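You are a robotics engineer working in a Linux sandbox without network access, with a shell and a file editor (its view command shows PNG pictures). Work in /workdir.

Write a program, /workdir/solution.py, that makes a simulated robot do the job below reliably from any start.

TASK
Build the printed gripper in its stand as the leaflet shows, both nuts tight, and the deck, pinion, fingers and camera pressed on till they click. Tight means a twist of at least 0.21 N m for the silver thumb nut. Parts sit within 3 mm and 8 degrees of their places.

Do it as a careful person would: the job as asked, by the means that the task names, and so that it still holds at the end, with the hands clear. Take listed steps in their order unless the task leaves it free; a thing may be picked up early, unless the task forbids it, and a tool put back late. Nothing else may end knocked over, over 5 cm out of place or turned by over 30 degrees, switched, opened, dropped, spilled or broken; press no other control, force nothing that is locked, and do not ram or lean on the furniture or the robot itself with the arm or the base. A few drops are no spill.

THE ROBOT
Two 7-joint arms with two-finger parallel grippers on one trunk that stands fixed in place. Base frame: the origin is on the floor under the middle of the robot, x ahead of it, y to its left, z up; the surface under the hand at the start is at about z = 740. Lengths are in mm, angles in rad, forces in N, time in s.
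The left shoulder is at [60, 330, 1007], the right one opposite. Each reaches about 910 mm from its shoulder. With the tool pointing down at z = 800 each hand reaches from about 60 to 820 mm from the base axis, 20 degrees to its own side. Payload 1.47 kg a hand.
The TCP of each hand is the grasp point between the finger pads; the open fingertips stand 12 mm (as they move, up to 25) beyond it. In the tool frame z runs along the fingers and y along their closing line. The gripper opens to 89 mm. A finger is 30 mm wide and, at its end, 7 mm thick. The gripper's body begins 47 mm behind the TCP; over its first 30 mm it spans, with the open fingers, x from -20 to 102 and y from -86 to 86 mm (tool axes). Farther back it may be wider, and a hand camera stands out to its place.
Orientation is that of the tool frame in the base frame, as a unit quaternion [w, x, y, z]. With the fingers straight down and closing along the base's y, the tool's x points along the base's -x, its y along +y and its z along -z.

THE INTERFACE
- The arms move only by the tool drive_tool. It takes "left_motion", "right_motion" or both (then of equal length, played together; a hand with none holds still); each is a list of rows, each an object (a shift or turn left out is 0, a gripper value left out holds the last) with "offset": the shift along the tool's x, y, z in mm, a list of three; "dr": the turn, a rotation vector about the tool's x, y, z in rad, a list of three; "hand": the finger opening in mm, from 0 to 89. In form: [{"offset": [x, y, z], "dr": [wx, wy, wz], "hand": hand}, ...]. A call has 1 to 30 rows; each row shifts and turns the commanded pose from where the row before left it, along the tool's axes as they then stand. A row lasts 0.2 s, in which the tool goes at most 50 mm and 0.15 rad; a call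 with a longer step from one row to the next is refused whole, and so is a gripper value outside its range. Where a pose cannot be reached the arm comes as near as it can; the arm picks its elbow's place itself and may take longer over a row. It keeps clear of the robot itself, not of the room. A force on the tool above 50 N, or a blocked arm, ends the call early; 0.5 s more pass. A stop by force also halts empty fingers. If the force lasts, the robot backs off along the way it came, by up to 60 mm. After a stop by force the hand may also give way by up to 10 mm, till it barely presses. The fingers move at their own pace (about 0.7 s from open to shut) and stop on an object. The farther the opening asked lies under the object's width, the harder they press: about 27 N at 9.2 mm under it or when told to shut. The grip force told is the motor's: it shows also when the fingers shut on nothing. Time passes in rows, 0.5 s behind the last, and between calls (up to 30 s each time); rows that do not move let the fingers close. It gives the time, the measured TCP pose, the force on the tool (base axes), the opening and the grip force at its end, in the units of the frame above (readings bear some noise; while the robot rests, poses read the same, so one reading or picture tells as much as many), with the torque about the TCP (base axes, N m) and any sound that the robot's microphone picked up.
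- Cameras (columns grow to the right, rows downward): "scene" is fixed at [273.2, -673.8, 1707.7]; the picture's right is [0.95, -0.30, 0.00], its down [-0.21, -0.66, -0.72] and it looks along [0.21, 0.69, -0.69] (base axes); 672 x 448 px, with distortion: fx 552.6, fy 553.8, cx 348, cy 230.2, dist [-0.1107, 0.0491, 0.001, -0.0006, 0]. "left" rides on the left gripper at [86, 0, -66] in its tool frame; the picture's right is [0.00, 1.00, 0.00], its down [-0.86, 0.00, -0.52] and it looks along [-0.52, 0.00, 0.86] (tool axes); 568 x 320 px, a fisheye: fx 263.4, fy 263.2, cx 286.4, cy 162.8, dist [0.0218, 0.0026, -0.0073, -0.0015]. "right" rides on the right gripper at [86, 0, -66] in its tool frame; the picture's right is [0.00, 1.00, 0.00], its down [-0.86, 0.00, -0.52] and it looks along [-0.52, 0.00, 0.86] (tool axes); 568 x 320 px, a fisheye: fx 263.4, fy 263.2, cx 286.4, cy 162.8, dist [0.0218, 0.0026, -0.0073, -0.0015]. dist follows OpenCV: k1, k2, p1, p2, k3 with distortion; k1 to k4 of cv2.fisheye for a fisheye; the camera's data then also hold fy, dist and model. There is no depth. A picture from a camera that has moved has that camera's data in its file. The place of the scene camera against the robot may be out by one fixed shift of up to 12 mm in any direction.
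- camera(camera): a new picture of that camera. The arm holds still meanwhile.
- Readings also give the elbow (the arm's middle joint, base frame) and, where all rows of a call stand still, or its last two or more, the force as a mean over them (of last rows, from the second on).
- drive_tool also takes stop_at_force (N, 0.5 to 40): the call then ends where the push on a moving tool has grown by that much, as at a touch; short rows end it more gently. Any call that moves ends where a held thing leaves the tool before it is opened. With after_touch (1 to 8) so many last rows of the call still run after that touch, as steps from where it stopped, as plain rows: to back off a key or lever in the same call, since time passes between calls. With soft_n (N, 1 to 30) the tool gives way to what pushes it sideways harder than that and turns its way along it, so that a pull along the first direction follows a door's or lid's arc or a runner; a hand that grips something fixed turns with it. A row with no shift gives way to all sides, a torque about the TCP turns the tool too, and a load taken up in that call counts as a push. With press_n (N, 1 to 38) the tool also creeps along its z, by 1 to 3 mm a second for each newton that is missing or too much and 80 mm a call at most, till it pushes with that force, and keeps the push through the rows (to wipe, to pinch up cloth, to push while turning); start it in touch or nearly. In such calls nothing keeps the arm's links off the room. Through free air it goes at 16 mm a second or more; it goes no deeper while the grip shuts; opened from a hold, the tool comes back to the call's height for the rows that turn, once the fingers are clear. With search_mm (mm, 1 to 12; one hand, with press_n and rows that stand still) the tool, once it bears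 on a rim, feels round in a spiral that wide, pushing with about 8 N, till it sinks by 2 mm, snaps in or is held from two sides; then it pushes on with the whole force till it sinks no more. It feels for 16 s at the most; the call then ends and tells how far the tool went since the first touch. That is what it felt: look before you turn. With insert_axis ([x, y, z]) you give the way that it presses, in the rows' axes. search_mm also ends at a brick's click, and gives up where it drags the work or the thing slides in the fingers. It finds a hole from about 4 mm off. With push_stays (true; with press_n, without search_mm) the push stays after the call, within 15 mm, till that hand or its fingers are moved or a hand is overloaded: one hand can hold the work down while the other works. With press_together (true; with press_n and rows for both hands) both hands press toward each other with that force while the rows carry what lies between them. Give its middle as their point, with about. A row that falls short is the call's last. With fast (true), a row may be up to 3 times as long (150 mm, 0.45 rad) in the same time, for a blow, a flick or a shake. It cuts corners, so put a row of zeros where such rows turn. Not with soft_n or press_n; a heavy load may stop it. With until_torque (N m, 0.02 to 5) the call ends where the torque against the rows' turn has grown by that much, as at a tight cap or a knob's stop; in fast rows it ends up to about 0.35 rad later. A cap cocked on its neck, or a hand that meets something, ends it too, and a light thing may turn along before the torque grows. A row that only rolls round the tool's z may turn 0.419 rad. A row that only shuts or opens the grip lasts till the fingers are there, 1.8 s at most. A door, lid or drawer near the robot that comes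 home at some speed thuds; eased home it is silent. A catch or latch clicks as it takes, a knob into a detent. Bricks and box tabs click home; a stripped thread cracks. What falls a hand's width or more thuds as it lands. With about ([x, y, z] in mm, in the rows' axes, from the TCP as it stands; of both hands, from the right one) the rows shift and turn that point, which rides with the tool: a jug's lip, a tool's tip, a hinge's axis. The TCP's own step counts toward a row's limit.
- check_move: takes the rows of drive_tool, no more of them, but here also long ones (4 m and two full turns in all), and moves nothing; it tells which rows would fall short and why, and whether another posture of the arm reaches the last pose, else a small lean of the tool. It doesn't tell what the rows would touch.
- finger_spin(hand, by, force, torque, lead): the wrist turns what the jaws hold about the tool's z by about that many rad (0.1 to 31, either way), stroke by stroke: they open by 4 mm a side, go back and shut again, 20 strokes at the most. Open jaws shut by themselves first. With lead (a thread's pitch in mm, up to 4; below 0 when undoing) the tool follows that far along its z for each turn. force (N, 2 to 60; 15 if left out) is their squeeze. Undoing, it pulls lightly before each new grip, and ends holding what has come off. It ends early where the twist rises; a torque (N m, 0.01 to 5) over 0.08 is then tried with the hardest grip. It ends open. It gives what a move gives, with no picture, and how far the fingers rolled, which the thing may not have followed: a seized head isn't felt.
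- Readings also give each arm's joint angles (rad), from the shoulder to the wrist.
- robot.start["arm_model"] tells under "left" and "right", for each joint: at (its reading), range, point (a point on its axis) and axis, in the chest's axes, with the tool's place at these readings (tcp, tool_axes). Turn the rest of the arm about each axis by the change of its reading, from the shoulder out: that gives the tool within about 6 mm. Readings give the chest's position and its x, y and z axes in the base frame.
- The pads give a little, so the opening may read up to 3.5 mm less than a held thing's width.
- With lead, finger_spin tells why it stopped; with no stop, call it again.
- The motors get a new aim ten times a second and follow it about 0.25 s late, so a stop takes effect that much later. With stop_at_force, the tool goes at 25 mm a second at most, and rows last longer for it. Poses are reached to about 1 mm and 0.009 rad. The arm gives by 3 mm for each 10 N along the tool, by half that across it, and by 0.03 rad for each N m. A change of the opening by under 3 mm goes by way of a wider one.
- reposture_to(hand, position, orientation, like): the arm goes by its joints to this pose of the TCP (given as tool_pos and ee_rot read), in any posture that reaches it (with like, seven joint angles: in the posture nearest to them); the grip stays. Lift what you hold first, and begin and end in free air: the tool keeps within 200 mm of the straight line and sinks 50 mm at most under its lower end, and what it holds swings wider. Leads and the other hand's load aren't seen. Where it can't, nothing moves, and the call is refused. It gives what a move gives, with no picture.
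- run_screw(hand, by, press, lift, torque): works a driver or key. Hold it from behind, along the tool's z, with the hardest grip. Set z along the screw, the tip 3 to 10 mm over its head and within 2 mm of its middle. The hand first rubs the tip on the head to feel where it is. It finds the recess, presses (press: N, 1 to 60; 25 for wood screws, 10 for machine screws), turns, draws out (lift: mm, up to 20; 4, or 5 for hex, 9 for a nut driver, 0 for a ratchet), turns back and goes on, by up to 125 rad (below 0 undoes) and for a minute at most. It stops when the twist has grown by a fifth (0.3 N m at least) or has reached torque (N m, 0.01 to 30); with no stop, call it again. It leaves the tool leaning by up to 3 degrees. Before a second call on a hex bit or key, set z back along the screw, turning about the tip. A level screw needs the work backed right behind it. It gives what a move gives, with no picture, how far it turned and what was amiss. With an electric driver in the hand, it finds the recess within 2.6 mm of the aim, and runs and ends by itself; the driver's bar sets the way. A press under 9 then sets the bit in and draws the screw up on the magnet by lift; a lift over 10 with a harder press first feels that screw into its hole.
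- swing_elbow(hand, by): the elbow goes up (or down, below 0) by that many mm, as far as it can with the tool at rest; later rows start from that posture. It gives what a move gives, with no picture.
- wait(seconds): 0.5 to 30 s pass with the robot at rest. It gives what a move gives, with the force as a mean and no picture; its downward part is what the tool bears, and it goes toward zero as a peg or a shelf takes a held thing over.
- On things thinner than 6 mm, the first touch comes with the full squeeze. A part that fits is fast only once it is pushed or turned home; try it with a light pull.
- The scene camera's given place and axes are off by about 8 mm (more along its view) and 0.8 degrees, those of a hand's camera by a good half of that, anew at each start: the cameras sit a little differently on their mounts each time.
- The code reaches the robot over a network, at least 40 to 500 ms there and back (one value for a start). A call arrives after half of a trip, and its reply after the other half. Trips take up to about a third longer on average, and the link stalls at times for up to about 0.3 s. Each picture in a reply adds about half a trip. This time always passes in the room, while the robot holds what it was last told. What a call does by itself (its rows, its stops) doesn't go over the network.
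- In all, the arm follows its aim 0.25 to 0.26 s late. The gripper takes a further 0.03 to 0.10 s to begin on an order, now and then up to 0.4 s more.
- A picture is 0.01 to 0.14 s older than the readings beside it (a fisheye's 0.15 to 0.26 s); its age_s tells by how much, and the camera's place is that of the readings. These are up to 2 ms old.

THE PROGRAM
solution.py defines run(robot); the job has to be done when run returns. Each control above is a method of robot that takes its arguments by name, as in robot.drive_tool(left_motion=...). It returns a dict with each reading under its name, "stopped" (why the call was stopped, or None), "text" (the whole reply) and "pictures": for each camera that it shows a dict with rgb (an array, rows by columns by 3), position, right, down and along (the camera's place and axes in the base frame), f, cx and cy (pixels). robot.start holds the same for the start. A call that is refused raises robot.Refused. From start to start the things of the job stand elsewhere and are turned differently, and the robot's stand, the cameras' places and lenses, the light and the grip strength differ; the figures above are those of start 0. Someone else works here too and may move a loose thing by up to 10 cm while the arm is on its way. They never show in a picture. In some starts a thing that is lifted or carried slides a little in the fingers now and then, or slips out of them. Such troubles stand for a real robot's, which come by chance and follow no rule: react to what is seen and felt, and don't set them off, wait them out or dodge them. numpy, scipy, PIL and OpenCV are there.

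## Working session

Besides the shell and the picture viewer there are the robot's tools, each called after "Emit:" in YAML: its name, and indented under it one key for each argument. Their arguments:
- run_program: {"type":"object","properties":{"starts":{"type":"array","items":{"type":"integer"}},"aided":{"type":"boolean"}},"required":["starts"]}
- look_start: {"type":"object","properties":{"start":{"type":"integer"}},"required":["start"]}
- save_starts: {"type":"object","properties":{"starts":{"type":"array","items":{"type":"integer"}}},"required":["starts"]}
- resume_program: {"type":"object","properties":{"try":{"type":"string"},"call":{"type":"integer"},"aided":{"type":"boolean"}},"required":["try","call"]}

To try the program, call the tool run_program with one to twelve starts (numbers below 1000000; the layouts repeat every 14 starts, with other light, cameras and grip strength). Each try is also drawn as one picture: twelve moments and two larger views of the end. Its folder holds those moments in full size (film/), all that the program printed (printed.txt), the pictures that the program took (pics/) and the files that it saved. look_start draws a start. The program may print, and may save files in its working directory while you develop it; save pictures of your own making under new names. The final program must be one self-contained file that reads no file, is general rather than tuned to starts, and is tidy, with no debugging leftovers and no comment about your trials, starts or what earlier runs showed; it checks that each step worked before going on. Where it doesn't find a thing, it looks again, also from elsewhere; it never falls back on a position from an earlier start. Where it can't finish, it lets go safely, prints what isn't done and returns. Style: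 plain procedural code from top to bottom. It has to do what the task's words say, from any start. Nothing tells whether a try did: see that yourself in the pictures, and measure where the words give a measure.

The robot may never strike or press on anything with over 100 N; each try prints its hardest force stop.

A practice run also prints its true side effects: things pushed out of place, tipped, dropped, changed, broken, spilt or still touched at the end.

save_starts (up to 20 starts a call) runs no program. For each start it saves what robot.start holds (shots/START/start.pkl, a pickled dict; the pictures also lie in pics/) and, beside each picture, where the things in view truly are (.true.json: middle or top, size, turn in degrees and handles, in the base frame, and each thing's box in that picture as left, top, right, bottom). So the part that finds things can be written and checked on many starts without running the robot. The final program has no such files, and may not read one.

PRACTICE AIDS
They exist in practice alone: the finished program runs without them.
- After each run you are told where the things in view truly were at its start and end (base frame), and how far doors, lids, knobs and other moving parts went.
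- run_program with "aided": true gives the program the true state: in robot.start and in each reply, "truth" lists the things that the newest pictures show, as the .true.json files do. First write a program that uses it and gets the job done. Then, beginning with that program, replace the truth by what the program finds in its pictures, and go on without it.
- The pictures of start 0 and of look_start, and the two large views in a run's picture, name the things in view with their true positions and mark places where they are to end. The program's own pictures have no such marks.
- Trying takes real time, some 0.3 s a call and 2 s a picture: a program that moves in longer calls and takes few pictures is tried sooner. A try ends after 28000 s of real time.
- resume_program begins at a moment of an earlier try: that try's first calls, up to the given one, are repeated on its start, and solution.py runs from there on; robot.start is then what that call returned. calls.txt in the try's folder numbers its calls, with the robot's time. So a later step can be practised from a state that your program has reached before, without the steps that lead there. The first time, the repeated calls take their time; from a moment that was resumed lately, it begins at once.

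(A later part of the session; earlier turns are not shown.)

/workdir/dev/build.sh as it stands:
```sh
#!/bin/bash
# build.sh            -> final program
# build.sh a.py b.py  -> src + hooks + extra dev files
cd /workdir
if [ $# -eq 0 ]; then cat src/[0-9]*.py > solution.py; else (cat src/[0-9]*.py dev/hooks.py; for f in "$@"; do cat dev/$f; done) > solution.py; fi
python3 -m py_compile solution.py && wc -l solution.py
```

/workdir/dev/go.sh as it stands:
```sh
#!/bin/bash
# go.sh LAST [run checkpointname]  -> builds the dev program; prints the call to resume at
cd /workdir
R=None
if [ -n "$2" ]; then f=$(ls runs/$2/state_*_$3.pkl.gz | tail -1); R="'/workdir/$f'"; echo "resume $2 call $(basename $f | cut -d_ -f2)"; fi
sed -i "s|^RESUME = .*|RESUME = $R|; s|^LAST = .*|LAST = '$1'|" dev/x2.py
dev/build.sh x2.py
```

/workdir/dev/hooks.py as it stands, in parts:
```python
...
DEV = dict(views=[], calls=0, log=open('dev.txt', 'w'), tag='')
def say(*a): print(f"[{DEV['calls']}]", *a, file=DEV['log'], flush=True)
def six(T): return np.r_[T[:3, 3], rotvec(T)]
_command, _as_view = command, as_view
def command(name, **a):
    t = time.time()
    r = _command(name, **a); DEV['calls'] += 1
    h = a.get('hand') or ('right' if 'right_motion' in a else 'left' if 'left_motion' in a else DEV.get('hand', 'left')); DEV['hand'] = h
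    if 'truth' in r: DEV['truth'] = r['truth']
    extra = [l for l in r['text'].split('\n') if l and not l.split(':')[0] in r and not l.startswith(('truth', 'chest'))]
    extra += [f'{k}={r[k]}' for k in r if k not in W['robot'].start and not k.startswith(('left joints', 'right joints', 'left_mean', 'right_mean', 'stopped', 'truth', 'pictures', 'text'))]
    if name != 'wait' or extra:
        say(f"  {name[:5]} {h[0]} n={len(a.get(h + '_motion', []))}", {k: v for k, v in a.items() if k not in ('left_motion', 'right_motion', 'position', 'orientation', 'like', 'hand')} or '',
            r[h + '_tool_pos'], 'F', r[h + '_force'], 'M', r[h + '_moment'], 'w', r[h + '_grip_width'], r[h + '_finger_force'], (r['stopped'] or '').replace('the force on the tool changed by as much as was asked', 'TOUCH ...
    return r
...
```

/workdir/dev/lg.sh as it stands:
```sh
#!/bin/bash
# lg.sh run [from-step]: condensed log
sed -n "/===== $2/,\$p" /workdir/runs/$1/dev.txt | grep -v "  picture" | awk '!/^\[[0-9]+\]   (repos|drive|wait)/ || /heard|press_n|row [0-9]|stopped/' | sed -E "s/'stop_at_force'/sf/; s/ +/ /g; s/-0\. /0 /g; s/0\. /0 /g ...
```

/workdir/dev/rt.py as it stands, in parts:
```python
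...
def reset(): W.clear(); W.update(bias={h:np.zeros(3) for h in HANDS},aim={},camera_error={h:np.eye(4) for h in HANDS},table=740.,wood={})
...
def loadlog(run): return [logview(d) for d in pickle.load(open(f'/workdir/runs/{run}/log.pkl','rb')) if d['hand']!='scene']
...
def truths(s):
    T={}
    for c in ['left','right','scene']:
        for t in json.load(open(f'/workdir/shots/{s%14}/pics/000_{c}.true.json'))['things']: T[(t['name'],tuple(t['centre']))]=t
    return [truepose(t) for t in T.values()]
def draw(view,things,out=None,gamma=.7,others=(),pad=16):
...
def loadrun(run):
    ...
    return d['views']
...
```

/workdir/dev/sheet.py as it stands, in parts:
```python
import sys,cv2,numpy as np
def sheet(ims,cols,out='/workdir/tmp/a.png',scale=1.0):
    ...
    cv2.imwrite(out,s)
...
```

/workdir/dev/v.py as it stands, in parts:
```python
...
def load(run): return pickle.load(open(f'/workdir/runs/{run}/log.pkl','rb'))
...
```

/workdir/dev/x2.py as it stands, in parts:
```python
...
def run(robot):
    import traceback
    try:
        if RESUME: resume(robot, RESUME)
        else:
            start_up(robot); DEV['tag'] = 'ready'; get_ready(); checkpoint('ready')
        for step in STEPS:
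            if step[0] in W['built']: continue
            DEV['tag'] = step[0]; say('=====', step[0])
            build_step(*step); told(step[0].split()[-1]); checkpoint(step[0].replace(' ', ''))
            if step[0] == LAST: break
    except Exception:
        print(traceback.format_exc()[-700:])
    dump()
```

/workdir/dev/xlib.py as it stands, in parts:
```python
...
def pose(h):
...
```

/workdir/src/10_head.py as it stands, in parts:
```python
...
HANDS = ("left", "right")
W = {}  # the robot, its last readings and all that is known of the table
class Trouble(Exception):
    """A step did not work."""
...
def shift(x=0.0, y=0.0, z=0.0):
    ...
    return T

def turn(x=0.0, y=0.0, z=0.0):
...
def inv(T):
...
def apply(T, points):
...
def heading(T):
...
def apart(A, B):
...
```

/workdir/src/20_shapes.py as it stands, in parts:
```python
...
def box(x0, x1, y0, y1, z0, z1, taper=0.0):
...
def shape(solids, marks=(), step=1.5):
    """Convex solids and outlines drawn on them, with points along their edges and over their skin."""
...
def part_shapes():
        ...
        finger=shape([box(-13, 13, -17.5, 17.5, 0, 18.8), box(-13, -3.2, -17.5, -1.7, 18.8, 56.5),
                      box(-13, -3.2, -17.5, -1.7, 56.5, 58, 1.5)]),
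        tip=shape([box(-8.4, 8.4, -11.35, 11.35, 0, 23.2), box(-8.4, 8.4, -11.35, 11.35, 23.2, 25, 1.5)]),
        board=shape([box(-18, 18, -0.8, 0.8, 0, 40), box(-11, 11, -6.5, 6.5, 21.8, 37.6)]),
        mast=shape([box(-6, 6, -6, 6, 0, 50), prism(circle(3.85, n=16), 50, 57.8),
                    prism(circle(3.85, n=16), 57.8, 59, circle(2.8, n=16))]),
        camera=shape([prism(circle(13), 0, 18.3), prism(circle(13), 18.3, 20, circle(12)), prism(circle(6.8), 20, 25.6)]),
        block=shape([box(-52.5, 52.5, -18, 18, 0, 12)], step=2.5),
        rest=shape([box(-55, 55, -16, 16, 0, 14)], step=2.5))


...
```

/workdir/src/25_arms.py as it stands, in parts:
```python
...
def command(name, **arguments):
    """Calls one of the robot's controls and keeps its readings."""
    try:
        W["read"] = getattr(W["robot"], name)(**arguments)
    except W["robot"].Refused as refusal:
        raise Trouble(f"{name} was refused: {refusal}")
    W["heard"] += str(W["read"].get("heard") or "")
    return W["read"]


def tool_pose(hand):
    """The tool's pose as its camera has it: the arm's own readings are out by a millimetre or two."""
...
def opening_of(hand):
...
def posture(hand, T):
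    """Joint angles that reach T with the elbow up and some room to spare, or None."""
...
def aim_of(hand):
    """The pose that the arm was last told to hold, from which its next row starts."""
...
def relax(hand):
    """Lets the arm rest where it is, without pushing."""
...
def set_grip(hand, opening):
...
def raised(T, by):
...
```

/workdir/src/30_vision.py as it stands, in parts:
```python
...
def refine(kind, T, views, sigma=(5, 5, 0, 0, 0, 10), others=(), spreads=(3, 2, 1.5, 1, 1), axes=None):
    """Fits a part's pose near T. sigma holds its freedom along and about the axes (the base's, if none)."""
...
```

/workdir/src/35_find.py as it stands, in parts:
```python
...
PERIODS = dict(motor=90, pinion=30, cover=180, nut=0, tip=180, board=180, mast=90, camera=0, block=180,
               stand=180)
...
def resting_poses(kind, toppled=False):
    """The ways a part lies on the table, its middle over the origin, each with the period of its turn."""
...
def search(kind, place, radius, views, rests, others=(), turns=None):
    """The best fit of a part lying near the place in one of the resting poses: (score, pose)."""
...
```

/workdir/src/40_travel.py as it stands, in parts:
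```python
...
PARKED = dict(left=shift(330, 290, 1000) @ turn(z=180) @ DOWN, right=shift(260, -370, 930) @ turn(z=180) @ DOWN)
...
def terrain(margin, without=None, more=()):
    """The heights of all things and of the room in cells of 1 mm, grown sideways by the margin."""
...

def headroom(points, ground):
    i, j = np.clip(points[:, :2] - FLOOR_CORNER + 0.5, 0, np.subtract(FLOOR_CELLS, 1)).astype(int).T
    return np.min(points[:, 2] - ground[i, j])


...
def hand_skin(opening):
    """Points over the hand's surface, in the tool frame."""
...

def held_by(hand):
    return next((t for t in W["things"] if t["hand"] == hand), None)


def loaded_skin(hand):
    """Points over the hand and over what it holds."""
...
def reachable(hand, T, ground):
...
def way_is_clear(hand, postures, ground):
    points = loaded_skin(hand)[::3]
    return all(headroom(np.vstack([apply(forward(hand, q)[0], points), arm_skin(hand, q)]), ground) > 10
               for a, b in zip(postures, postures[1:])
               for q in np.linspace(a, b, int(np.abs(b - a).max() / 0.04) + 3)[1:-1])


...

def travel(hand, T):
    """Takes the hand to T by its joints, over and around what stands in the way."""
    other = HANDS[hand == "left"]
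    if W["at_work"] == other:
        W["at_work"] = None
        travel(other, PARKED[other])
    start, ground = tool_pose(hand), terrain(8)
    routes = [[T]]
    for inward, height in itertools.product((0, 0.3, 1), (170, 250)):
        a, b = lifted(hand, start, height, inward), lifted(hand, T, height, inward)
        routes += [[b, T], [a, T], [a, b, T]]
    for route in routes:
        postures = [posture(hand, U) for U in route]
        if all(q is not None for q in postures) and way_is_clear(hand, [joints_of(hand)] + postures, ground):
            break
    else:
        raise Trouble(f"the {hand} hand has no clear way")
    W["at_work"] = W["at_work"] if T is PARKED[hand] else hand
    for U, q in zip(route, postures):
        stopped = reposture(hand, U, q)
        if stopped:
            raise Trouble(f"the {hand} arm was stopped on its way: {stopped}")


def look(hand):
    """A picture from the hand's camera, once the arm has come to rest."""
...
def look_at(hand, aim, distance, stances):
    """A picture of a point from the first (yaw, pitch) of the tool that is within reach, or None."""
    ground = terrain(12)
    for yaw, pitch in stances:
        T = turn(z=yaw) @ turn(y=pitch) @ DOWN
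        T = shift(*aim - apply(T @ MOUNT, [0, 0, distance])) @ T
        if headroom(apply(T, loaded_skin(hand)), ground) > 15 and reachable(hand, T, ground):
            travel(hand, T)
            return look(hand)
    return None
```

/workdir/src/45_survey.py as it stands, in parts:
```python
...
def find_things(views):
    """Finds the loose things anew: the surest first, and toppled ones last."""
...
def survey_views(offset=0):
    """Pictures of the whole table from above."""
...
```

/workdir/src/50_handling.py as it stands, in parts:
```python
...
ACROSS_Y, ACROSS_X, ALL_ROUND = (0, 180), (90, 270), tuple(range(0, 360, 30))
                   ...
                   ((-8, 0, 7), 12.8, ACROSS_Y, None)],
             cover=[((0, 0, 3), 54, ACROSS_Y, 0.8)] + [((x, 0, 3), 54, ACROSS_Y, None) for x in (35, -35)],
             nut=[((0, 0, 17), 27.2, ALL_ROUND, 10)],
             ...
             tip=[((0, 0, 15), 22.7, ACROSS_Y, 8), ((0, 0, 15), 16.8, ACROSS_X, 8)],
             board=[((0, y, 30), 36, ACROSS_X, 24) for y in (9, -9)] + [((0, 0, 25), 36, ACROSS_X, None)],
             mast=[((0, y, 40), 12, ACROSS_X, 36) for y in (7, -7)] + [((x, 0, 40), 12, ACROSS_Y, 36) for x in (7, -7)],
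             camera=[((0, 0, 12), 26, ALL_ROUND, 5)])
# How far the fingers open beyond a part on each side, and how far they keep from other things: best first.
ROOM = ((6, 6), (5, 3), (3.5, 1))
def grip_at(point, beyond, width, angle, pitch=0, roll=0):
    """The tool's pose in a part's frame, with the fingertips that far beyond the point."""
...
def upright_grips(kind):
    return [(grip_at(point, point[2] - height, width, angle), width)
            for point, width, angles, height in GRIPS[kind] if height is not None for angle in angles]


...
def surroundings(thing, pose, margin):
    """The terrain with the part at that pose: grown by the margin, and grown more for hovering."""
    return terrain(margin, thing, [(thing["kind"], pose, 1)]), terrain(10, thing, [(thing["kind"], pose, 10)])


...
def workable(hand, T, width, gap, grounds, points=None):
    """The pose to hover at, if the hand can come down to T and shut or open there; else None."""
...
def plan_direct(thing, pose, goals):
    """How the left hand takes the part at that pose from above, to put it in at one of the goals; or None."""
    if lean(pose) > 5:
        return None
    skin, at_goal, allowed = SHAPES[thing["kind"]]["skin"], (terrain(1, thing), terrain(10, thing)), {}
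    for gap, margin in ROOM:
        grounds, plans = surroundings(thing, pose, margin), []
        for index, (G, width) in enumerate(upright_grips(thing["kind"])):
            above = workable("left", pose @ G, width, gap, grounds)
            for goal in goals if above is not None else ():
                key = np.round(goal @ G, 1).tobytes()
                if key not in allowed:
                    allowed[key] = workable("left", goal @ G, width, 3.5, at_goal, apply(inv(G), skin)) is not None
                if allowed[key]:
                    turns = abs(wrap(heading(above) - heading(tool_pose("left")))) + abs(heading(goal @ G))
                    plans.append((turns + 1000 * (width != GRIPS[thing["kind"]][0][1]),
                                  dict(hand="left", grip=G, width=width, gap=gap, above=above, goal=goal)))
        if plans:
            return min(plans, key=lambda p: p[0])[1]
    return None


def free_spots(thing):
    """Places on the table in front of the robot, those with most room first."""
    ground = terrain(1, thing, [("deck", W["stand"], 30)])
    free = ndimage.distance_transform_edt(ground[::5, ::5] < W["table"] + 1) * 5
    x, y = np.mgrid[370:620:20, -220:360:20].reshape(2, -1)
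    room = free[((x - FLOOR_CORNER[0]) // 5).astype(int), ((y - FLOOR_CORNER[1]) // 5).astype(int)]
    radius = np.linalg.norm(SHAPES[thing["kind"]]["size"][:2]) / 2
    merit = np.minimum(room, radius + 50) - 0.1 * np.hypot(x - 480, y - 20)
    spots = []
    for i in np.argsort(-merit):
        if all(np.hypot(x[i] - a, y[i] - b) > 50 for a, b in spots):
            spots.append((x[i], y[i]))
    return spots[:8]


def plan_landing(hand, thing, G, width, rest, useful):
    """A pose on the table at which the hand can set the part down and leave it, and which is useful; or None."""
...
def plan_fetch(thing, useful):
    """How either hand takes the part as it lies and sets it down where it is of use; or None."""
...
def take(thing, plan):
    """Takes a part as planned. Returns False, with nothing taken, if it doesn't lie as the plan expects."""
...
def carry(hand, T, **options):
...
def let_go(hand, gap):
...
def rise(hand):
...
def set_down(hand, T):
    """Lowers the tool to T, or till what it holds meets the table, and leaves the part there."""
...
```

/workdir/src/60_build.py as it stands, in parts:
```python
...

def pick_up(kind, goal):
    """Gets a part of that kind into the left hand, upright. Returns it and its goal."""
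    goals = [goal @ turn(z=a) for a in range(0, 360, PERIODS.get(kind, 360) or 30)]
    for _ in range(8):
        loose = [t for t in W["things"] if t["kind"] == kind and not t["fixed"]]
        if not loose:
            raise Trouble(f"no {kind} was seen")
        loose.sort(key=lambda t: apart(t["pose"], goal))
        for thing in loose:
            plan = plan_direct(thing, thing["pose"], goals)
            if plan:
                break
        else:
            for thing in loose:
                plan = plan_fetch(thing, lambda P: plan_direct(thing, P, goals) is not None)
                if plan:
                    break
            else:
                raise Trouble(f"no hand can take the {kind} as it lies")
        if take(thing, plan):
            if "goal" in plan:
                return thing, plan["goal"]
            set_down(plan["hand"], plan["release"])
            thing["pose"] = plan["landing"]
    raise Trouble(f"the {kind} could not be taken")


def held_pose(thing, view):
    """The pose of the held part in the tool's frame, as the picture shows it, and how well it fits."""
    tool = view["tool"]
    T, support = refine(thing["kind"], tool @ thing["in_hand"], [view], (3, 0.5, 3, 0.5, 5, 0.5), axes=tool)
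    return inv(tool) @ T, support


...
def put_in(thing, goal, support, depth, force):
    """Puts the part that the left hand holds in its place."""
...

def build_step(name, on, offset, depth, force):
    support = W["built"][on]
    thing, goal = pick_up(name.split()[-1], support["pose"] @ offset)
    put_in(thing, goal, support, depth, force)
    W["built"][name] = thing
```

```bash
cd /workdir; tail -8 runs/015_start3/dev.txt | cut -c1-200; cd dev; cat > vw.py <<'E'
"""vw.py run size idx[:kinds] ... : overlay of the things known after each view"""
from rt import *
import sys
V=loadrun(sys.argv[1]); size=int(sys.argv[2]); ims=[]
for a in sys.argv[3:]:
    i,*k=a.split(':'); i=int(i)%len(V); v=V[i]; th=V[i+1]['things'] if i+1<len(V) else W['things']
    if k and k[0].startswith('-'): th=v['things']; k=[k[0][1:]]
    P=[(t['kind'],v['tool']@t['in_hand'] if t['hand']==v['hand'] and v['things'][n].get('hand') else t['pose']) for n,t in enumerate(th) if k and t['kind'] in k[0].split(',')]
    P=[p for p in P if np.linalg.norm(p[1][:3,3]-v['tool'][:3,3])<170]
    ims.append(draw(v,P,size if P else None,others=[]))
sheet(ims,min(len(ims),max(1,1400//ims[0].shape[1])),'/workdir/tmp/o.png')
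E
python3 vw.py 015_start3 450 -2:rack -1:cover -1:rest
```

```text
[183]   repos l n=0  [780.9, 131.6, 804.5] F [0.0, 0.1, -0.3] M [0.0, -0.01, 0.03] w 63.9 0.0  
[185]   picture 12:cover
[185] inspect cover 0.77 [781.9  94.6 754.6   0.    0.   89.8] moved 0.4
[186]   drive l n=1  [780.2, 131.6, 803.6] F [0.3, -0.4, -0.5] M [0.01, -0.01, -0.03] w 63.9 0.1  
[187]   drive l n=9 {'stop_at_force': 8} [780.9, 131.6, 769.7] F [0.3, 0.0, -0.1] M [-0.01, 0.03, 0.0] w 63.9 0.0  
[188]   drive l n=1  [781.0, 131.6, 770.0] F [-0.1, -0.6, 0.1] M [0.0, -0.05, 0.0] w 59.9 27.5  
[189]   drive l n=1  [780.8, 131.6, 769.6] F [0.2, -0.2, 1.2] M [-0.01, 0.0, -0.01] w 63.5 0.0  
[190]   drive l n=2  [779.7, 130.7, 802.8] F [-0.3, 0.4, -0.4] M [0.0, 0.0, -0.02] w 63.5 0.1  
```

View /workdir/tmp/o.png

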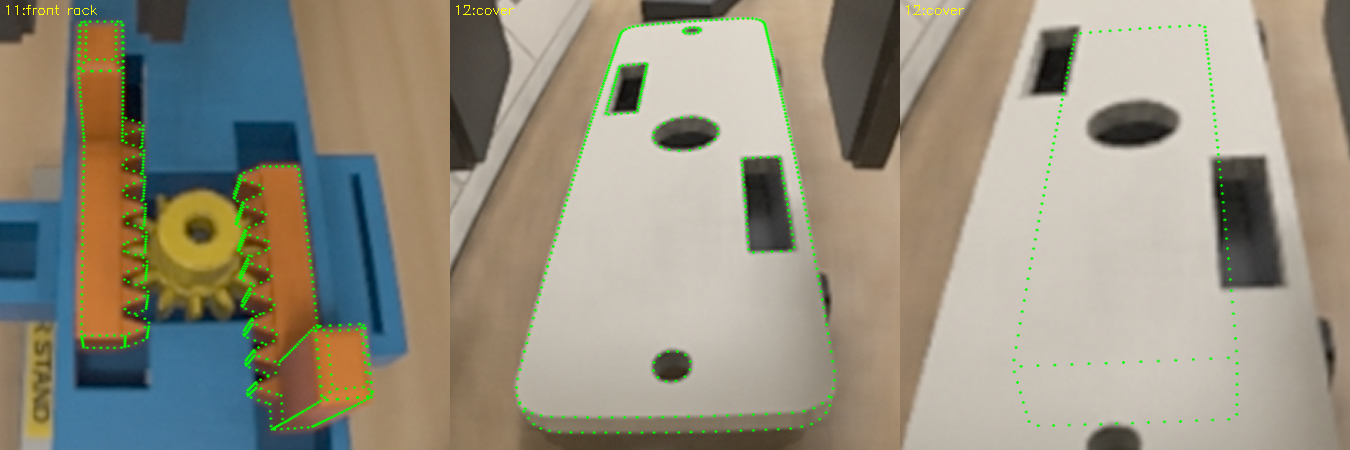

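```bash
cd /workdir/dev; cat > g4.py <<'E'
from rt import *
reset(); V=loadlog('003_start2')
ims=[]
for i in (34,35,36,37,39):
    o=V[i]['rgb'][::-1,::-1,::-1]; ims.append((255*(o/255)**.55).astype(np.uint8)[:,64:504])
V=loadrun('015_start3'); o=V[-1]['rgb'][::-1,::-1,::-1]; ims.append((255*(o/255)**.55).astype(np.uint8)[:,64:504])
sheet(ims,3,'/workdir/tmp/o.png')
E
python3 g4.py
```

```text
(no output)
```

View /workdir/tmp/o.png

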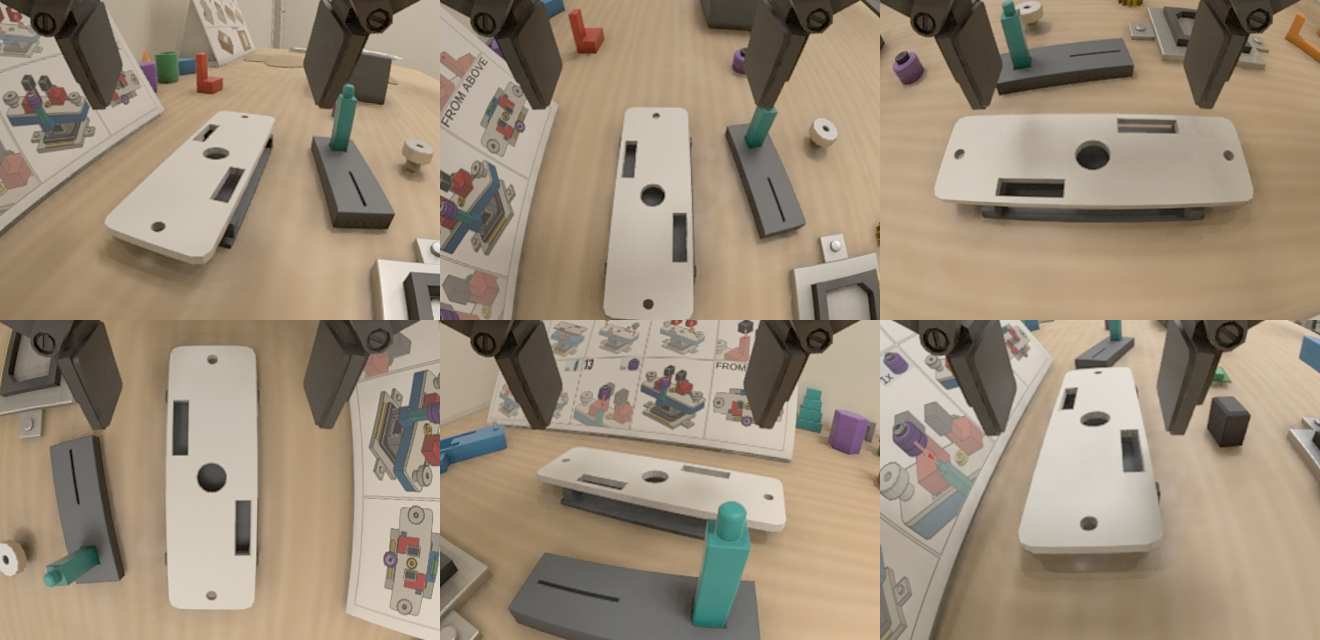

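```bash
cd /workdir; python3 - <<'E'
p='src/20_shapes.py'; s=open(p).read()
s=s.replace("rest=shape([box(-55, 55, -16, 16, 0, 14)], step=2.5))","rest=shape([box(-60, 60, -30, 30, 0, 4), box(-60, -50, -30, 30, 4, 14), box(50, 60, -30, 30, 4, 14)], step=2.5))")
open(p,'w').write(s)
p='src/50_handling.py'; s=open(p).read()
s=s.replace("for x in (35, -35)]","for x in (22, -22)]")
open(p,'w').write(s)
E
cd dev; cat > g4.py <<'E'
from dims import *
reset(); V=loadlog('003_start2')
T=[T for k,T in truths(2) if k=='cover'][0]; T[2,3]=754.3
ims=[]
for i in (34,36,39):
    U=search('cover',T[:2,3],12,[V[i]],[(shift(z=14.3),180)],turns=[heading(T)])[1]
    U,s=refine('cover',U,[V[i]],(5,5,8,1,1,2),spreads=(3,2,2,1,1,1)); print(s)
    ims.append(draw(V[i],[('cover',U),('rest',U@shift(z=-14.3))],460,gamma=.5,others=[('cover',U@shift(z=-.4))]))
sheet(ims,3,'/workdir/tmp/o.png')
E
python3 g4.py; cd ..; dev/go.sh "right nut" 015_start3 frontrack
```

```text
0.8884523293223243
0.943546667744738
0.9304450659343408
resume 015_start3 call 180
1362 solution.py
```

View /workdir/tmp/o.png

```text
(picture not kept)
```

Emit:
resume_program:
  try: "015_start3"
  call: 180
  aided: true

```text
start 3: the program ran to its end; ended at 332 s after 12 calls; force stops 0; side effects: none; picture: runs/016_start3/film.png
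truly, at the start (base frame, mm): motor case middle [478.0, -11.0, 764.0], turned -84.0 degrees; stepper motor middle [599.0, -37.0, 770.0], turned -49.0 degrees; deck cover middle [782.0, 93.0, 756.0], turned -90.0 degrees; camera mast middle [761.0, -113.0, 773.0], turned -112.0 degrees; driver board middle [677.0, -9.0, 746.0], turned 172.0 degrees; toothed rack middle [503.0, 385.0, 759.0], turned -58.0 degrees; rubber tip middle [526.0, 82.0, 752.0], turned 95.0 degrees; toothed rack middle [396.0, 202.0, 759.0], turned 173.0 degrees; rubber tip middle [698.0, 89.0, 752.0], turned 5.0 degrees; slide deck middle [733.0, 333.0, 755.0], turned -112.0 degrees; pinion middle [438.0, 339.0, 751.0], turned 173.0 degrees; wrist camera middle [763.0, -239.0, 753.0], turned -26.0 degrees; gripper finger middle [626.0, -117.0, 769.0], turned -153.0 degrees; silver thumb nut middle [468.0, 179.0, 751.0], turned -130.0 degrees; gripper finger middle [492.0, 286.0, 769.0], turned 176.0 degrees; silver thumb nut middle [664.0, -183.0, 751.0], turned -66.0 degrees
truly, at the end (base frame, mm): motor case middle [605.0, 140.0, 772.0], turned -90.0 degrees; stepper motor middle [605.0, 140.0, 783.0], turned 1.0 degrees; deck cover middle [436.0, -42.0, 742.0], turned -88.0 degrees; camera mast middle [761.0, -113.0, 773.0], turned -112.0 degrees; driver board middle [677.0, -9.0, 746.0], turned 172.0 degrees; rubber tip middle [526.0, 82.0, 752.0], turned 95.0 degrees; rubber tip middle [698.0, 89.0, 752.0], turned 5.0 degrees; slide deck middle [603.0, 140.0, 805.0], turned -90.0 degrees; wrist camera middle [763.0, -239.0, 753.0], turned -26.0 degrees; gripper finger middle [626.0, -117.0, 769.0], turned -153.0 degrees; silver thumb nut middle [664.0, -183.0, 751.0], turned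 -66.0 degrees; brown mailer left front ear middle [486.0, -484.0, 741.0], turned to -0.0 degrees (shut 90.0, open 0.0); address label middle [576.0, -285.0, 815.0], turned -90.0 degrees; label feeder middle [616.0, -285.0, 777.0], turned -90.0 degrees; brown mailer left inner wall middle [575.0, -406.0, 741.0], turned to 0.0 degrees (shut 90.0, open 0.0); brown mailer left wall top middle [575.0, -440.0, 741.0], turned to 0.0 degrees (shut 90.0, open 0.0)
truly, parts that move: brown mailer left front ear turns from 90 (shut) to 0 (open) degrees: -0 at the start, -0 to -0 on the way, -0 at the end; brown mailer left inner wall turns from 90 (shut) to 0 (open) degrees: 0 at the start, 0 to 0 on the way, 0 at the end; brown mailer left wall top turns from 90 (shut) to 0 (open) degrees: 0 at the start, 0 to 0 on the way, 0 at the end
4, in build_step
    thing, goal = pick_up(name.split()[-1], support["pose"] @ offset)
                  ~~~~~~~^^^^^^^^^^^^^^^^^^^^^^^^^^^^^^^^^^^^^^^^^^^^
  File "solution.py", line 1202, in pick_up
    set_down(plan["hand"], plan["release"])
    ~~~~~~~~^^^^^^^^^^^^^^^^^^^^^^^^^^^^^^^
  File "solution.py", line 1130, in set_down
    travel(hand, hovering(T, points, terrain(10)))
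    ~~~~~~^^^^^^^^^^^^^^^^^^^^^^^^^^^^^^^^^^^^^^^^
  File "solution.py", line 778, in travel
    raise Trouble(f"the {hand} arm was stopped on its way: {stopped}")
<run_path>.Trouble: the left arm was stopped on its way: stopped (left hand): the held thing left the tool; the commanded pose is now the measured one
```

```bash
cd /workdir; dev/lg.sh 016_start3 cover 400
```

```text
[180] ===== cover
[180] plan_fetch cover 1.2s {'hand': 'left', 'grip': array([ 26., 1., 19., 174., 1., -23.]), 'width': 54, 'gap': 5, 'above': array([781., 121., 805., 116., 118., -10.]), 'landing': array([430., -40., 740., 0., 0., 90.]), 'release': array([429., -14., 767., 119., 119., -16.])}
[184] inspect cover 0.72 [781.9 94.7 754.6 0 0 89.9] moved 0.3
[191] repos l n=0 [427.8, -15.0, 909.5] F [-1.6, -1.2, -0.1] M [-0.01, -0.02, -0.01] w 43.9 0.0 heard=thud
[192] repos l n=0 [428.1, -14.8, 909.3] F [0.2, -0.8, -0.2] M [-0.02, 0.01, -0.01] w 43.9 0.2 stopped: the held thing left the tool 
```

```bash
cd /workdir; tail -9 runs/016_start3/dev.txt | cut -c1-200; tail -6 runs/016_start3/calls.txt; cd dev; python3 vw.py 016_start3 450 -2:cover -1:cover
```

```text
[184]   picture 0:cover
[184] inspect cover 0.72 [781.9  94.7 754.6   0.    0.   89.9] moved 0.3
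[185]   drive l n=1  [780.4, 120.1, 804.2] F [1.1, 0.3, 0.3] M [0.03, -0.01, -0.03] w 63.8 0.0  
[186]   drive l n=8 {'stop_at_force': 8} [780.8, 118.9, 772.8] F [0.0, -0.7, -0.4] M [-0.01, -0.01, -0.02] w 63.8 0.0  
[187]   drive l n=1  [780.6, 119.1, 772.5] F [-0.8, -0.1, 1.7] M [-0.03, 0.03, -0.01] w 54.4 26.2  
[189]   picture 1:cover
[190]   drive l n=4  [779.9, 119.4, 806.3] F [0.2, 0.9, -1.1] M [0.0, -0.03, -0.03] w 54.4 26.8  
[191]   repos l n=0  [427.8, -15.0, 909.5] F [-1.6, -1.2, -0.1] M [-0.01, -0.02, -0.01] w 43.9 0.0  heard=thud
[192]   repos l n=0  [428.1, -14.8, 909.3] F [0.2, -0.8, -0.2] M [-0.02, 0.01, -0.01] w 43.9 0.2 stopped: the held thing left the tool 
187 324.6 s drive_tool
188 325.8 s wait
189 326.0 s camera
190 327.9 s drive_tool
191 330.7 s reposture_to
192 331.6 s reposture_to
```

View /workdir/tmp/o.png

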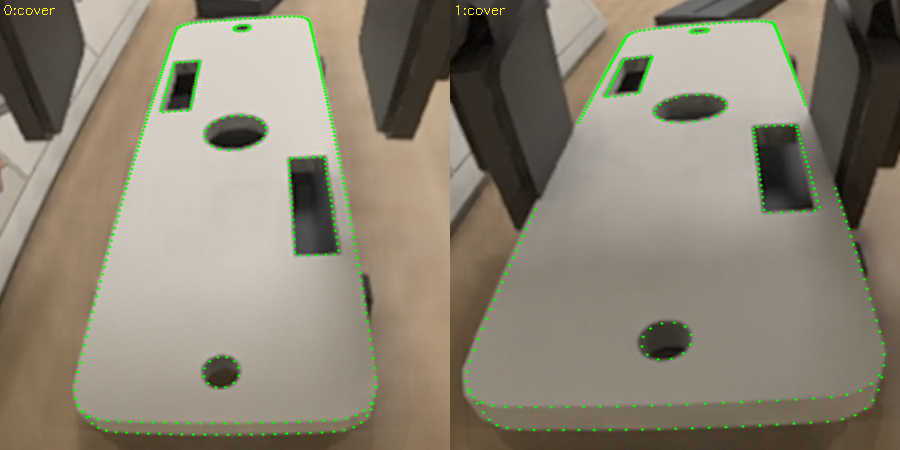

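```bash
cd /workdir
python3 - <<'E'
p='src/25_arms.py'; s=open(p).read()
s=s.replace('''    """Calls one of the robot's controls and keeps its readings."""''','''    """Calls one of the robot's controls, keeps its readings and notices a part that has left the fingers."""''')
s=s.replace('''    return W["read"]
''','''    for thing in filter(None, map(held_by, HANDS)):
        if opening_of(thing["hand"]) < thing["width"] - 5:
            forget(thing)
            W["aim"].clear()
            raise Trouble(f"the {thing['kind']} slipped out of the fingers")
    return W["read"]


def held_by(hand):
    return next((t for t in W["things"] if t["hand"] == hand), None)


def forget(thing):
    W["things"] = [t for t in W["things"] if t is not thing]
''',1)
open(p,'w').write(s)

p='src/40_travel.py'; s=open(p).read()
s=s.replace('''def held_by(hand):
    return next((t for t in W["things"] if t["hand"] == hand), None)


''','')
s=s.replace('''def headroom(''','''def skyline(without=None, more=()):
    """What a hand travels over: the terrain, but no lower than a loose part that someone may have moved."""
    return np.maximum(terrain(10, without, more), W["table"] + 52)


def headroom(''')
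s=s.replace('''def travel(hand, T):
    """Takes the hand to T by its joints, over and around what stands in the way."""
    other = HANDS[hand == "left"]
    if W["at_work"] == other:
        W["at_work"] = None
        travel(other, PARKED[other])
    start, ground = tool_pose(hand), terrain(8)
    routes = [[T]]
    for inward, height in itertools.product((0, 0.3, 1), (170, 250)):''','''def travel(hand, T):
    """Takes the hand to T by its joints, over and around what stands in the way."""
    other = HANDS[hand == "left"]
    if W["at_work"] == other:
        W["at_work"] = None
        travel(other, PARKED[other])
    start, ground = tool_pose(hand), skyline()
    routes = [[T]]
    for inward, height in itertools.product((0, 0.3, 1), (130, 160, 200, 260)):''').replace("ground) > 10\n","ground) > 8\n").replace("ground = terrain(12)","ground = skyline()")
open(p,'w').write(s)

p='src/50_handling.py'; s=open(p).read()
s=s.replace('''             board=[((0, y, 30), 36, ACROSS_X, 24) for y in (9, -9)] + [((0, 0, 25), 36, ACROSS_X, None)],
             mast=[((0, y, 40), 12, ACROSS_X, 36) for y in (7, -7)] + [((x, 0, 40), 12, ACROSS_Y, 36) for x in (7, -7)],
''','''             board=[((0, 0, 28), 36, ACROSS_X, 24)],
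             mast=[((0, 0, 40), 12, ACROSS_X + ACROSS_Y, 36)],
''').replace('''# How far the fingers open''','''ASIDE = dict(board=10, mast=7)  # held near the pads' edge, so that the fingers keep off the gripper's own
# How far the fingers open''')
s=s.replace('''    return [(grip_at(point, point[2] - height, width, angle), width)''','''    return [(grip_at(point, point[2] - height, width, angle) @ shift(x=ASIDE.get(kind, 0)), width)''')
s=s.replace('''terrain(10, thing, [(thing["kind"], pose, 10)])''','''skyline(thing, [(thing["kind"], pose, 10)])''').replace("terrain(10, thing)","skyline(thing)").replace("terrain(10)","skyline()")
s=s.replace('''def free_spots(''','''def plan_turn(thing, pose):
    """How the right hand takes the lying board by its contact end, to hold it up for the left; or None."""
    up = np.sign(pose[2, 1])
    G = grip_at((0, 0, 2), 5.2, 36, 90, -90 * up)
    for (gap, margin), twist in itertools.product(ROOM, (0, 180)):
        above = workable("right", pose @ G @ turn(z=twist), 36, gap, surroundings(thing, pose, margin))
        if above is not None:
            return dict(hand="right", grip=G @ turn(z=twist), width=36, gap=gap, above=above)
    return None


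def free_spots(''')
s+='''

def hand_over(thing):
    """Turns the board upright in the right hand and takes it from above with the left."""
    board = shift(450, 0, W["table"] + 170)
    board = board @ turn(z=0 if (board @ inv(thing["in_hand"]))[1, 2] > 0 else 180)
    G = next(G for G, _ in upright_grips("board") if (board @ G)[1, 0] > 0)
    travel("right", board @ inv(thing["in_hand"]))
    W["at_work"] = None
    set_grip("left", 50)
    travel("left", raised(board @ G, 90))
    carry("left", raised(board @ G, 35))
    view = look("left")
    board, support = refine("board", tool_pose("right") @ thing["in_hand"], [view], (3, 3, 3, 3, 1, 1),
                            spreads=(6, 4, 3, 2, 1.5, 1, 1))
    say('over', six(inv(tool_pose("right") @ thing["in_hand"]) @ board), support)
    carry("left", raised(board @ G, 30))
    carry("left", board @ G, step=3, stop_at_force=5)
    set_grip("left", 26)
    let_go("right", 8)
    carry("right", aim_of("right") @ shift(z=-70))
    view = look("left")
    thing.update(hand="left", in_hand=inv(G), first=view, support=support)
    W["at_work"] = "right"
'''
open(p,'w').write(s)

p='src/60_build.py'; s=open(p).read()
s=s.replace("terrain(10)","skyline()")
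a=s.index('def pick_up'); b=s.index('def held_pose')
s=s[:a]+'''def pick_up(kind, goal):
    """Gets a part of that kind into the left hand, upright. Returns it and its goal."""
    goals = [goal @ turn(z=a) for a in range(0, 360, PERIODS.get(kind, 360) or 30)]
    plan_take = plan_turn if kind == "board" else functools.partial(plan_direct, goals=goals)
    for _ in range(8):
        loose = [t for t in W["things"] if t["kind"] == kind and not t["fixed"]]
        if not loose:
            raise Trouble(f"no {kind} was seen")
        loose.sort(key=lambda t: apart(t["pose"], goal))
        plans = itertools.chain(((t, plan_take(t, t["pose"])) for t in loose),
                                ((t, plan_fetch(t, functools.partial(plan_take, t))) for t in loose))
        thing, plan = next((p for p in plans if p[1]), (None, None))
        if plan is None:
            raise Trouble(f"no hand can take the {kind} as it lies")
        if not take(thing, plan):
            continue
        if "landing" in plan:
            set_down(plan["hand"], plan["release"])
            thing["pose"] = plan["landing"]
        elif kind == "board":
            hand_over(thing)
            return thing, max(goals, key=lambda T: (T @ inv(thing["in_hand"]))[:3, 0] @ goal[:3, 1])
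        else:
            return thing, plan["goal"]
    raise Trouble(f"the {kind} could not be taken")


'''+s[b:]
a=s.index('def build_step')
s=s[:a]+'''def free_hands():
    """Lifts the hands clear, sets down what they hold and opens them."""
    for hand in HANDS:
        relax(hand)
        thing = held_by(hand)
        if thing is None:
            set_grip(hand, opening_of(hand) + 8)
        if headroom(apply(tool_pose(hand), loaded_skin(hand)), skyline()) < 15:
            rise(hand)
        if thing is not None:
            rest, G = resting_poses(thing["kind"])[0][0], inv(thing["in_hand"])
            landing = plan_landing(hand, thing, G, thing["width"], rest, lambda P: True)
            if landing is None:
                raise Trouble(f"there is no place to set the {thing['kind']} down")
            set_down(hand, landing @ G)


def look_again(offset):
    """Finds the loose parts anew."""
    for hand in HANDS:
        set_grip(hand, 89)
    find_things(survey_views(offset))


def build_step(name, on, offset, depth, force):
    for attempt in range(5):
        try:
            if attempt:
                free_hands()
                look_again(30 * (attempt % 2))
            support = W["built"][on]
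            thing, goal = pick_up(name.split()[-1], support["pose"] @ offset)
            put_in(thing, goal, support, depth, force)
            W["built"][name] = thing
            return
        except Trouble as trouble:
            print(f"{name}: {trouble}")
    raise Trouble(f"the {name} could not be put in")
'''
open(p,'w').write(s)
p='dev/hooks.py'; s=open(p).read()
s=s.replace("    r = _command(name, **a); DEV['calls'] += 1\n","    try: r = _command(name, **a)\n    except Trouble as e:\n        DEV['calls'] += 'refused' not in str(e); say('LOST', name, e, W['read'].get('heard'), W['read']['left_tool_pos'], W['read']['right_tool_pos'], W['read']['time_s']); raise\n    DEV['calls'] += 1\n")
s+='''
_print = print
def print(*a, **k):
    _print(*a, **k)
    if 'file' not in k:
        say('PRINT', *a); DEV['troubles'] = DEV.get('troubles', 0) + 1
        if DEV['troubles'] > DEV.get('max', 99): DEV['max'] = 99; raise RuntimeError('enough')
'''
open(p,'w').write(s)
p='dev/x2.py'; s=open(p).read()
s=s.replace("    import traceback\n","    import traceback\n    DEV['max'] = 2\n").replace("[-700:]","[-300:]")
open(p,'w').write(s)
E
dev/go.sh "right nut" 015_start3 frontrack
cd dev; cat > g5.py <<'E'
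from rt import *
V=loadrun('016_start3'); W['read']=pickle.load(open('/workdir/shots/3/start.pkl','rb'))
t=[t for t in W['things'] if t['kind']=='board'][0]; print(six(t['pose']))
p=plan_turn(t,t['pose']); print(p and six(p['above']), p and six(t['pose']@p['grip']), (t['pose']@p['grip'])[:3,2], apply(t['pose']@p['grip'],hand_skin(36))[:,2].min()-W['table'])
for tw in (0,180):
  ih=inv(p['grip']@turn(z=tw))
  board = shift(450, 0, W["table"] + 170); board = board @ turn(z=0 if (board @ inv(ih))[1, 2] > 0 else 180)
  T=board@inv(ih); print(T[:3,:3], posture('right',T), reachable('right',T,skyline()), headroom(apply(T,hand_skin(36)),skyline()))
  G = next(G for G, _ in upright_grips("board") if (board @ G)[1, 0] > 0); print(six(board@G), posture('left',board@G))
  from scipy.spatial import cKDTree
  print('gap',cKDTree(apply(T,hand_skin(36))).query(apply(board@G,hand_skin(50)))[0].min())
E
python3 g5.py
```

```text
resume 015_start3 call 180
1456 solution.py
[674.09 -27.38 746.77   9.16 122.84 122.84]Traceback (most recent call last):
  File "/workdir/dev/g5.py", line 4, in <module>
    p=plan_turn(t,t['pose']); print(p and six(p['above']), p and six(t['pose']@p['grip']), (t['pose']@p['grip'])[:3,2], apply(t['pose']@p['grip'],hand_skin(36))[:,2].min()-W['table'])
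                                                                                                      ~^^^^^^^^
TypeError: 'NoneType' object is not subscriptable
```

```bash
cd /workdir; sed -i 's/90, -90 \* up)/90, 90 * up)/' src/50_handling.py; cd dev; python3 g5.py
```

```text
[674.09 -27.38 746.77   9.16 122.84 122.84]
[674.39 -25.4  833.55 136.4  117.46  -0.  ] [674.39 -25.4  766.07 136.4  117.46  -0.  ] [ 0. -0. -1.] 1.2999999999999545
[[ 0.  1.  0.]
 [ 0. -0.  1.]
 [ 1.  0. -0.]] [ 0.18  0.36  0.    2.35  1.73  1.5  -2.72] True 63.0
[450.    10.   958.77 127.28 127.28  -0.  ] [ 0.69  0.12  0.    1.92 -0.    1.1   2.26]
gap 7.652201320699469
[[ 0. -1.  0.]
 [-0.  0.  1.]
 [-1. -0. -0.]] [0.18 0.36 0.   2.35 1.73 1.5  0.42] True 11.0
[450.    10.   958.77 127.28 127.28  -0.  ] [ 0.69  0.12  0.    1.92 -0.    1.1   2.26]
gap 7.652201320699469
```

```bash
cd /workdir; dev/go.sh "right nut" 015_start3 frontrack
```

```text
resume 015_start3 call 180
1456 solution.py
```

Emit:
resume_program:
  try: "015_start3"
  call: 180
  aided: true

```text
start 3: the program ran to its end; ended at 566 s after 60 calls; force stops 0; side effects: none; picture: runs/017_start3/film.png
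truly, at the start (base frame, mm): motor case middle [478.0, -11.0, 764.0], turned -84.0 degrees; stepper motor middle [599.0, -37.0, 770.0], turned -49.0 degrees; deck cover middle [782.0, 93.0, 756.0], turned -90.0 degrees; camera mast middle [761.0, -113.0, 773.0], turned -112.0 degrees; driver board middle [677.0, -9.0, 746.0], turned 172.0 degrees; toothed rack middle [503.0, 385.0, 759.0], turned -58.0 degrees; rubber tip middle [526.0, 82.0, 752.0], turned 95.0 degrees; toothed rack middle [396.0, 202.0, 759.0], turned 173.0 degrees; rubber tip middle [698.0, 89.0, 752.0], turned 5.0 degrees; slide deck middle [733.0, 333.0, 755.0], turned -112.0 degrees; pinion middle [438.0, 339.0, 751.0], turned 173.0 degrees; wrist camera middle [763.0, -239.0, 753.0], turned -26.0 degrees; gripper finger middle [626.0, -117.0, 769.0], turned -153.0 degrees; silver thumb nut middle [468.0, 179.0, 751.0], turned -130.0 degrees; gripper finger middle [492.0, 286.0, 769.0], turned 176.0 degrees; silver thumb nut middle [664.0, -183.0, 751.0], turned -66.0 degrees
truly, at the end (base frame, mm): motor case middle [605.0, 140.0, 772.0], turned -90.0 degrees; stepper motor middle [605.0, 139.0, 783.0], turned 0.0 degrees; deck cover middle [605.0, 140.0, 811.0], turned -90.0 degrees; camera mast middle [761.0, -113.0, 773.0], turned -112.0 degrees; driver board middle [677.0, -9.0, 746.0], turned 172.0 degrees; toothed rack middle [589.0, 149.0, 815.0], turned 91.0 degrees; rubber tip middle [526.0, 82.0, 752.0], turned 95.0 degrees; toothed rack middle [622.0, 130.0, 815.0], turned -90.0 degrees; rubber tip middle [698.0, 89.0, 752.0], turned 5.0 degrees; slide deck middle [603.0, 140.0, 805.0], turned -90.0 degrees; pinion middle [605.0, 139.0, 807.0], turned 89.0 degrees;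 wrist camera middle [763.0, -239.0, 753.0], turned -26.0 degrees; gripper finger middle [626.0, -117.0, 769.0], turned -153.0 degrees; silver thumb nut middle [605.0, 66.0, 825.0], turned 117.0 degrees; gripper finger middle [492.0, 286.0, 769.0], turned 176.0 degrees; silver thumb nut middle [664.0, -183.0, 751.0], turned -66.0 degrees
truly, parts that move: brown mailer left front ear turns from 90 (shut) to 0 (open) degrees: -0 at the start, -0 to -0 on the way, -0 at the end; brown mailer left inner wall turns from 90 (shut) to 0 (open) degrees: 0 at the start, 0 to 0 on the way, 0 at the end; brown mailer left wall top turns from 90 (shut) to 0 (open) degrees: 0 at the start, 0 to 0 on the way, 0 at the end; brown mailer front wall turns from 90 (shut) to 0 (open) degrees: 0 at the start, 0 to 0 on the way, 0 at the end; brown mailer left outer wall turns from 90 (shut) to 0 (open) degrees: -0 at the start, -0 to -0 on the way, -0 at the end
```

```bash
cd /workdir; dev/lg.sh 017_start3 cover 400
```

```text
[180] ===== cover
[180] plan_fetch cover 1.1s {'hand': 'left', 'grip': array([ 26., 1., 19., 174., 1., -23.]), 'width': 54, 'gap': 5, 'above': array([781., 121., 837., 116., 118., -10.]), 'landing': array([430., -40., 740., 0., 0., 90.]), 'release': array([429., -14., 767., 119., 119., -16.])}
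[184] inspect cover 0.8 [782.1 94.9 754.6 0 0 89.8] moved 0.1
[193] drive l n=12 {sf: 3} [428.7, -15.3, 765.6] F [-0.8, -0.5, 0.6] M [0.02, 0.01, 0.0] w 54.5 27.0 row 9: TOUCH 
[199] inspect cover 0.68 [428.6 -40.7 740.3 0 0 88.9] moved 1.6
[208] cover in hand [-0.43 0.23 22.9 ] 0.57 first [-0.02 -0.09 -0.9 -0.04 0.1 0.17] 0.86 now [ 0 0.02 -0.81 0.17 -0.05 0.19] 0.79
[208] support deck [ 0.28 0.02 0 0 0 0.13] 0.77
[210] drive l n=30 {sf: 5} [604.7, 140.5, 830.9] F [0.9, -0.1, 0.2] M [-0.04, 0.02, 0.03] w 54.0 25.2 row 30: TOUCH 
[210] lowered [-0.15 0.44 -0.36 -0.04 -0.06 0.21]
[214] placed [-0.15 0.17 0 0 0 -0.09] 0.73 free [-0.13 0.24 0.79 -0.2 -0.14 0.07] 0.87
[214] truth cover [ 1.6 -0.4 70.7] yaw -0.0 tilt 0 [808.0, 813.0]
[214] CHECKPOINT cover
[214] ===== right nut
[219] inspect nut 0.57 [467.8 180.3 740.3 0 0 -1.9] moved 1.0
[228] nut in hand [-0.74 0.1 34.19] 0.62 first [ 0.42 0.05 -0.17 -0.04 -1.13 0 ] 0.67 now [-0.23 0.21 0.74 0.1 -2.07 0 ] 0.74
[228] support deck [ 0.07 -0.07 0 0 0 0.21] 0.61
[230] drive l n=19 {sf: 5} [605.4, 66.4, 852.6] F [0.2, -0.5, 0.8] M [-0.05, -0.08, -0.02] w 28.2 26.6 row 14: TOUCH 
[230] lowered [ 0.36 -0.06 4.98 0.19 -0.26 -0.03]
[231] finge l n=0 {'by': 31, 'force': 15, 'torque': 0.3, 'lead': 1.0} [604.5, 67.1, 851.6] F [-0.4, 0.3, 0.5] M [0.0, -0.03, 0.03] w 41.5 0.1 fingers rolled=19.373 | strokes=7
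[231] spun [ -0.31 0.15 3.98 -0.63 0.02 149.23] s rolled: 19.373
strokes: 7
[232] finge l n=0 {'by': 31, 'force': 15, 'torque': 0.3, 'lead': 1.0} [603.1, 66.3, 850.3] F [-1.0, 0.7, 0.6] M [0.0, 0.03, 0.02] w 41.8 0.1 fingers rolled=15.708 | strokes=6
[232] spun [ 0.61 -0.85 2.69 -0.63 -0.91 148.73] s rolled: 15.708
strokes: 6
[233] finge l n=0 {'by': 31, 'force': 15, 'torque': 0.3, 'lead': 1.0} [603.3, 66.1, 851.0] F [0.6, -0.7, 0.3] M [-0.01, 0.02, 0.0] w 41.5 0.0 the twist at the wrist rose to the torque asked for fingers rolled=2.443 | strokes=3
[233] spun [ 0.36 -0.48 3.39 1.12 1.29 -169.58] s rolled: 2.443
strokes: 3
stopped: the twist at the wrist rose to the torque asked for
[235] drive l n=10 {'press_n': 10, 'soft_n': 2} [603.6, 62.9, 832.1] F [-2.3, -1.2, 8.3] M [0.26, -0.01, 0.07] w 43.1 3.6 
[236] pushed [ 4.22 0.18 -14.1 0.1 1.97 -169.58]
[240] placed [ 0.35 0.19 0 0 0 0.35] 0.63 free [ -0.13 0.32 -13.96 -0.5 0.19 -0.33] 0.35
[240] truth nut [75.6 -0.5 84.7] yaw -153.0 tilt 0 [813.0, 836.0]
[240] truth nut [324.7 58.2 10.7] yaw 24.0 tilt 0 [740.0, 763.0]
[240] CHECKPOINT rightnut
```

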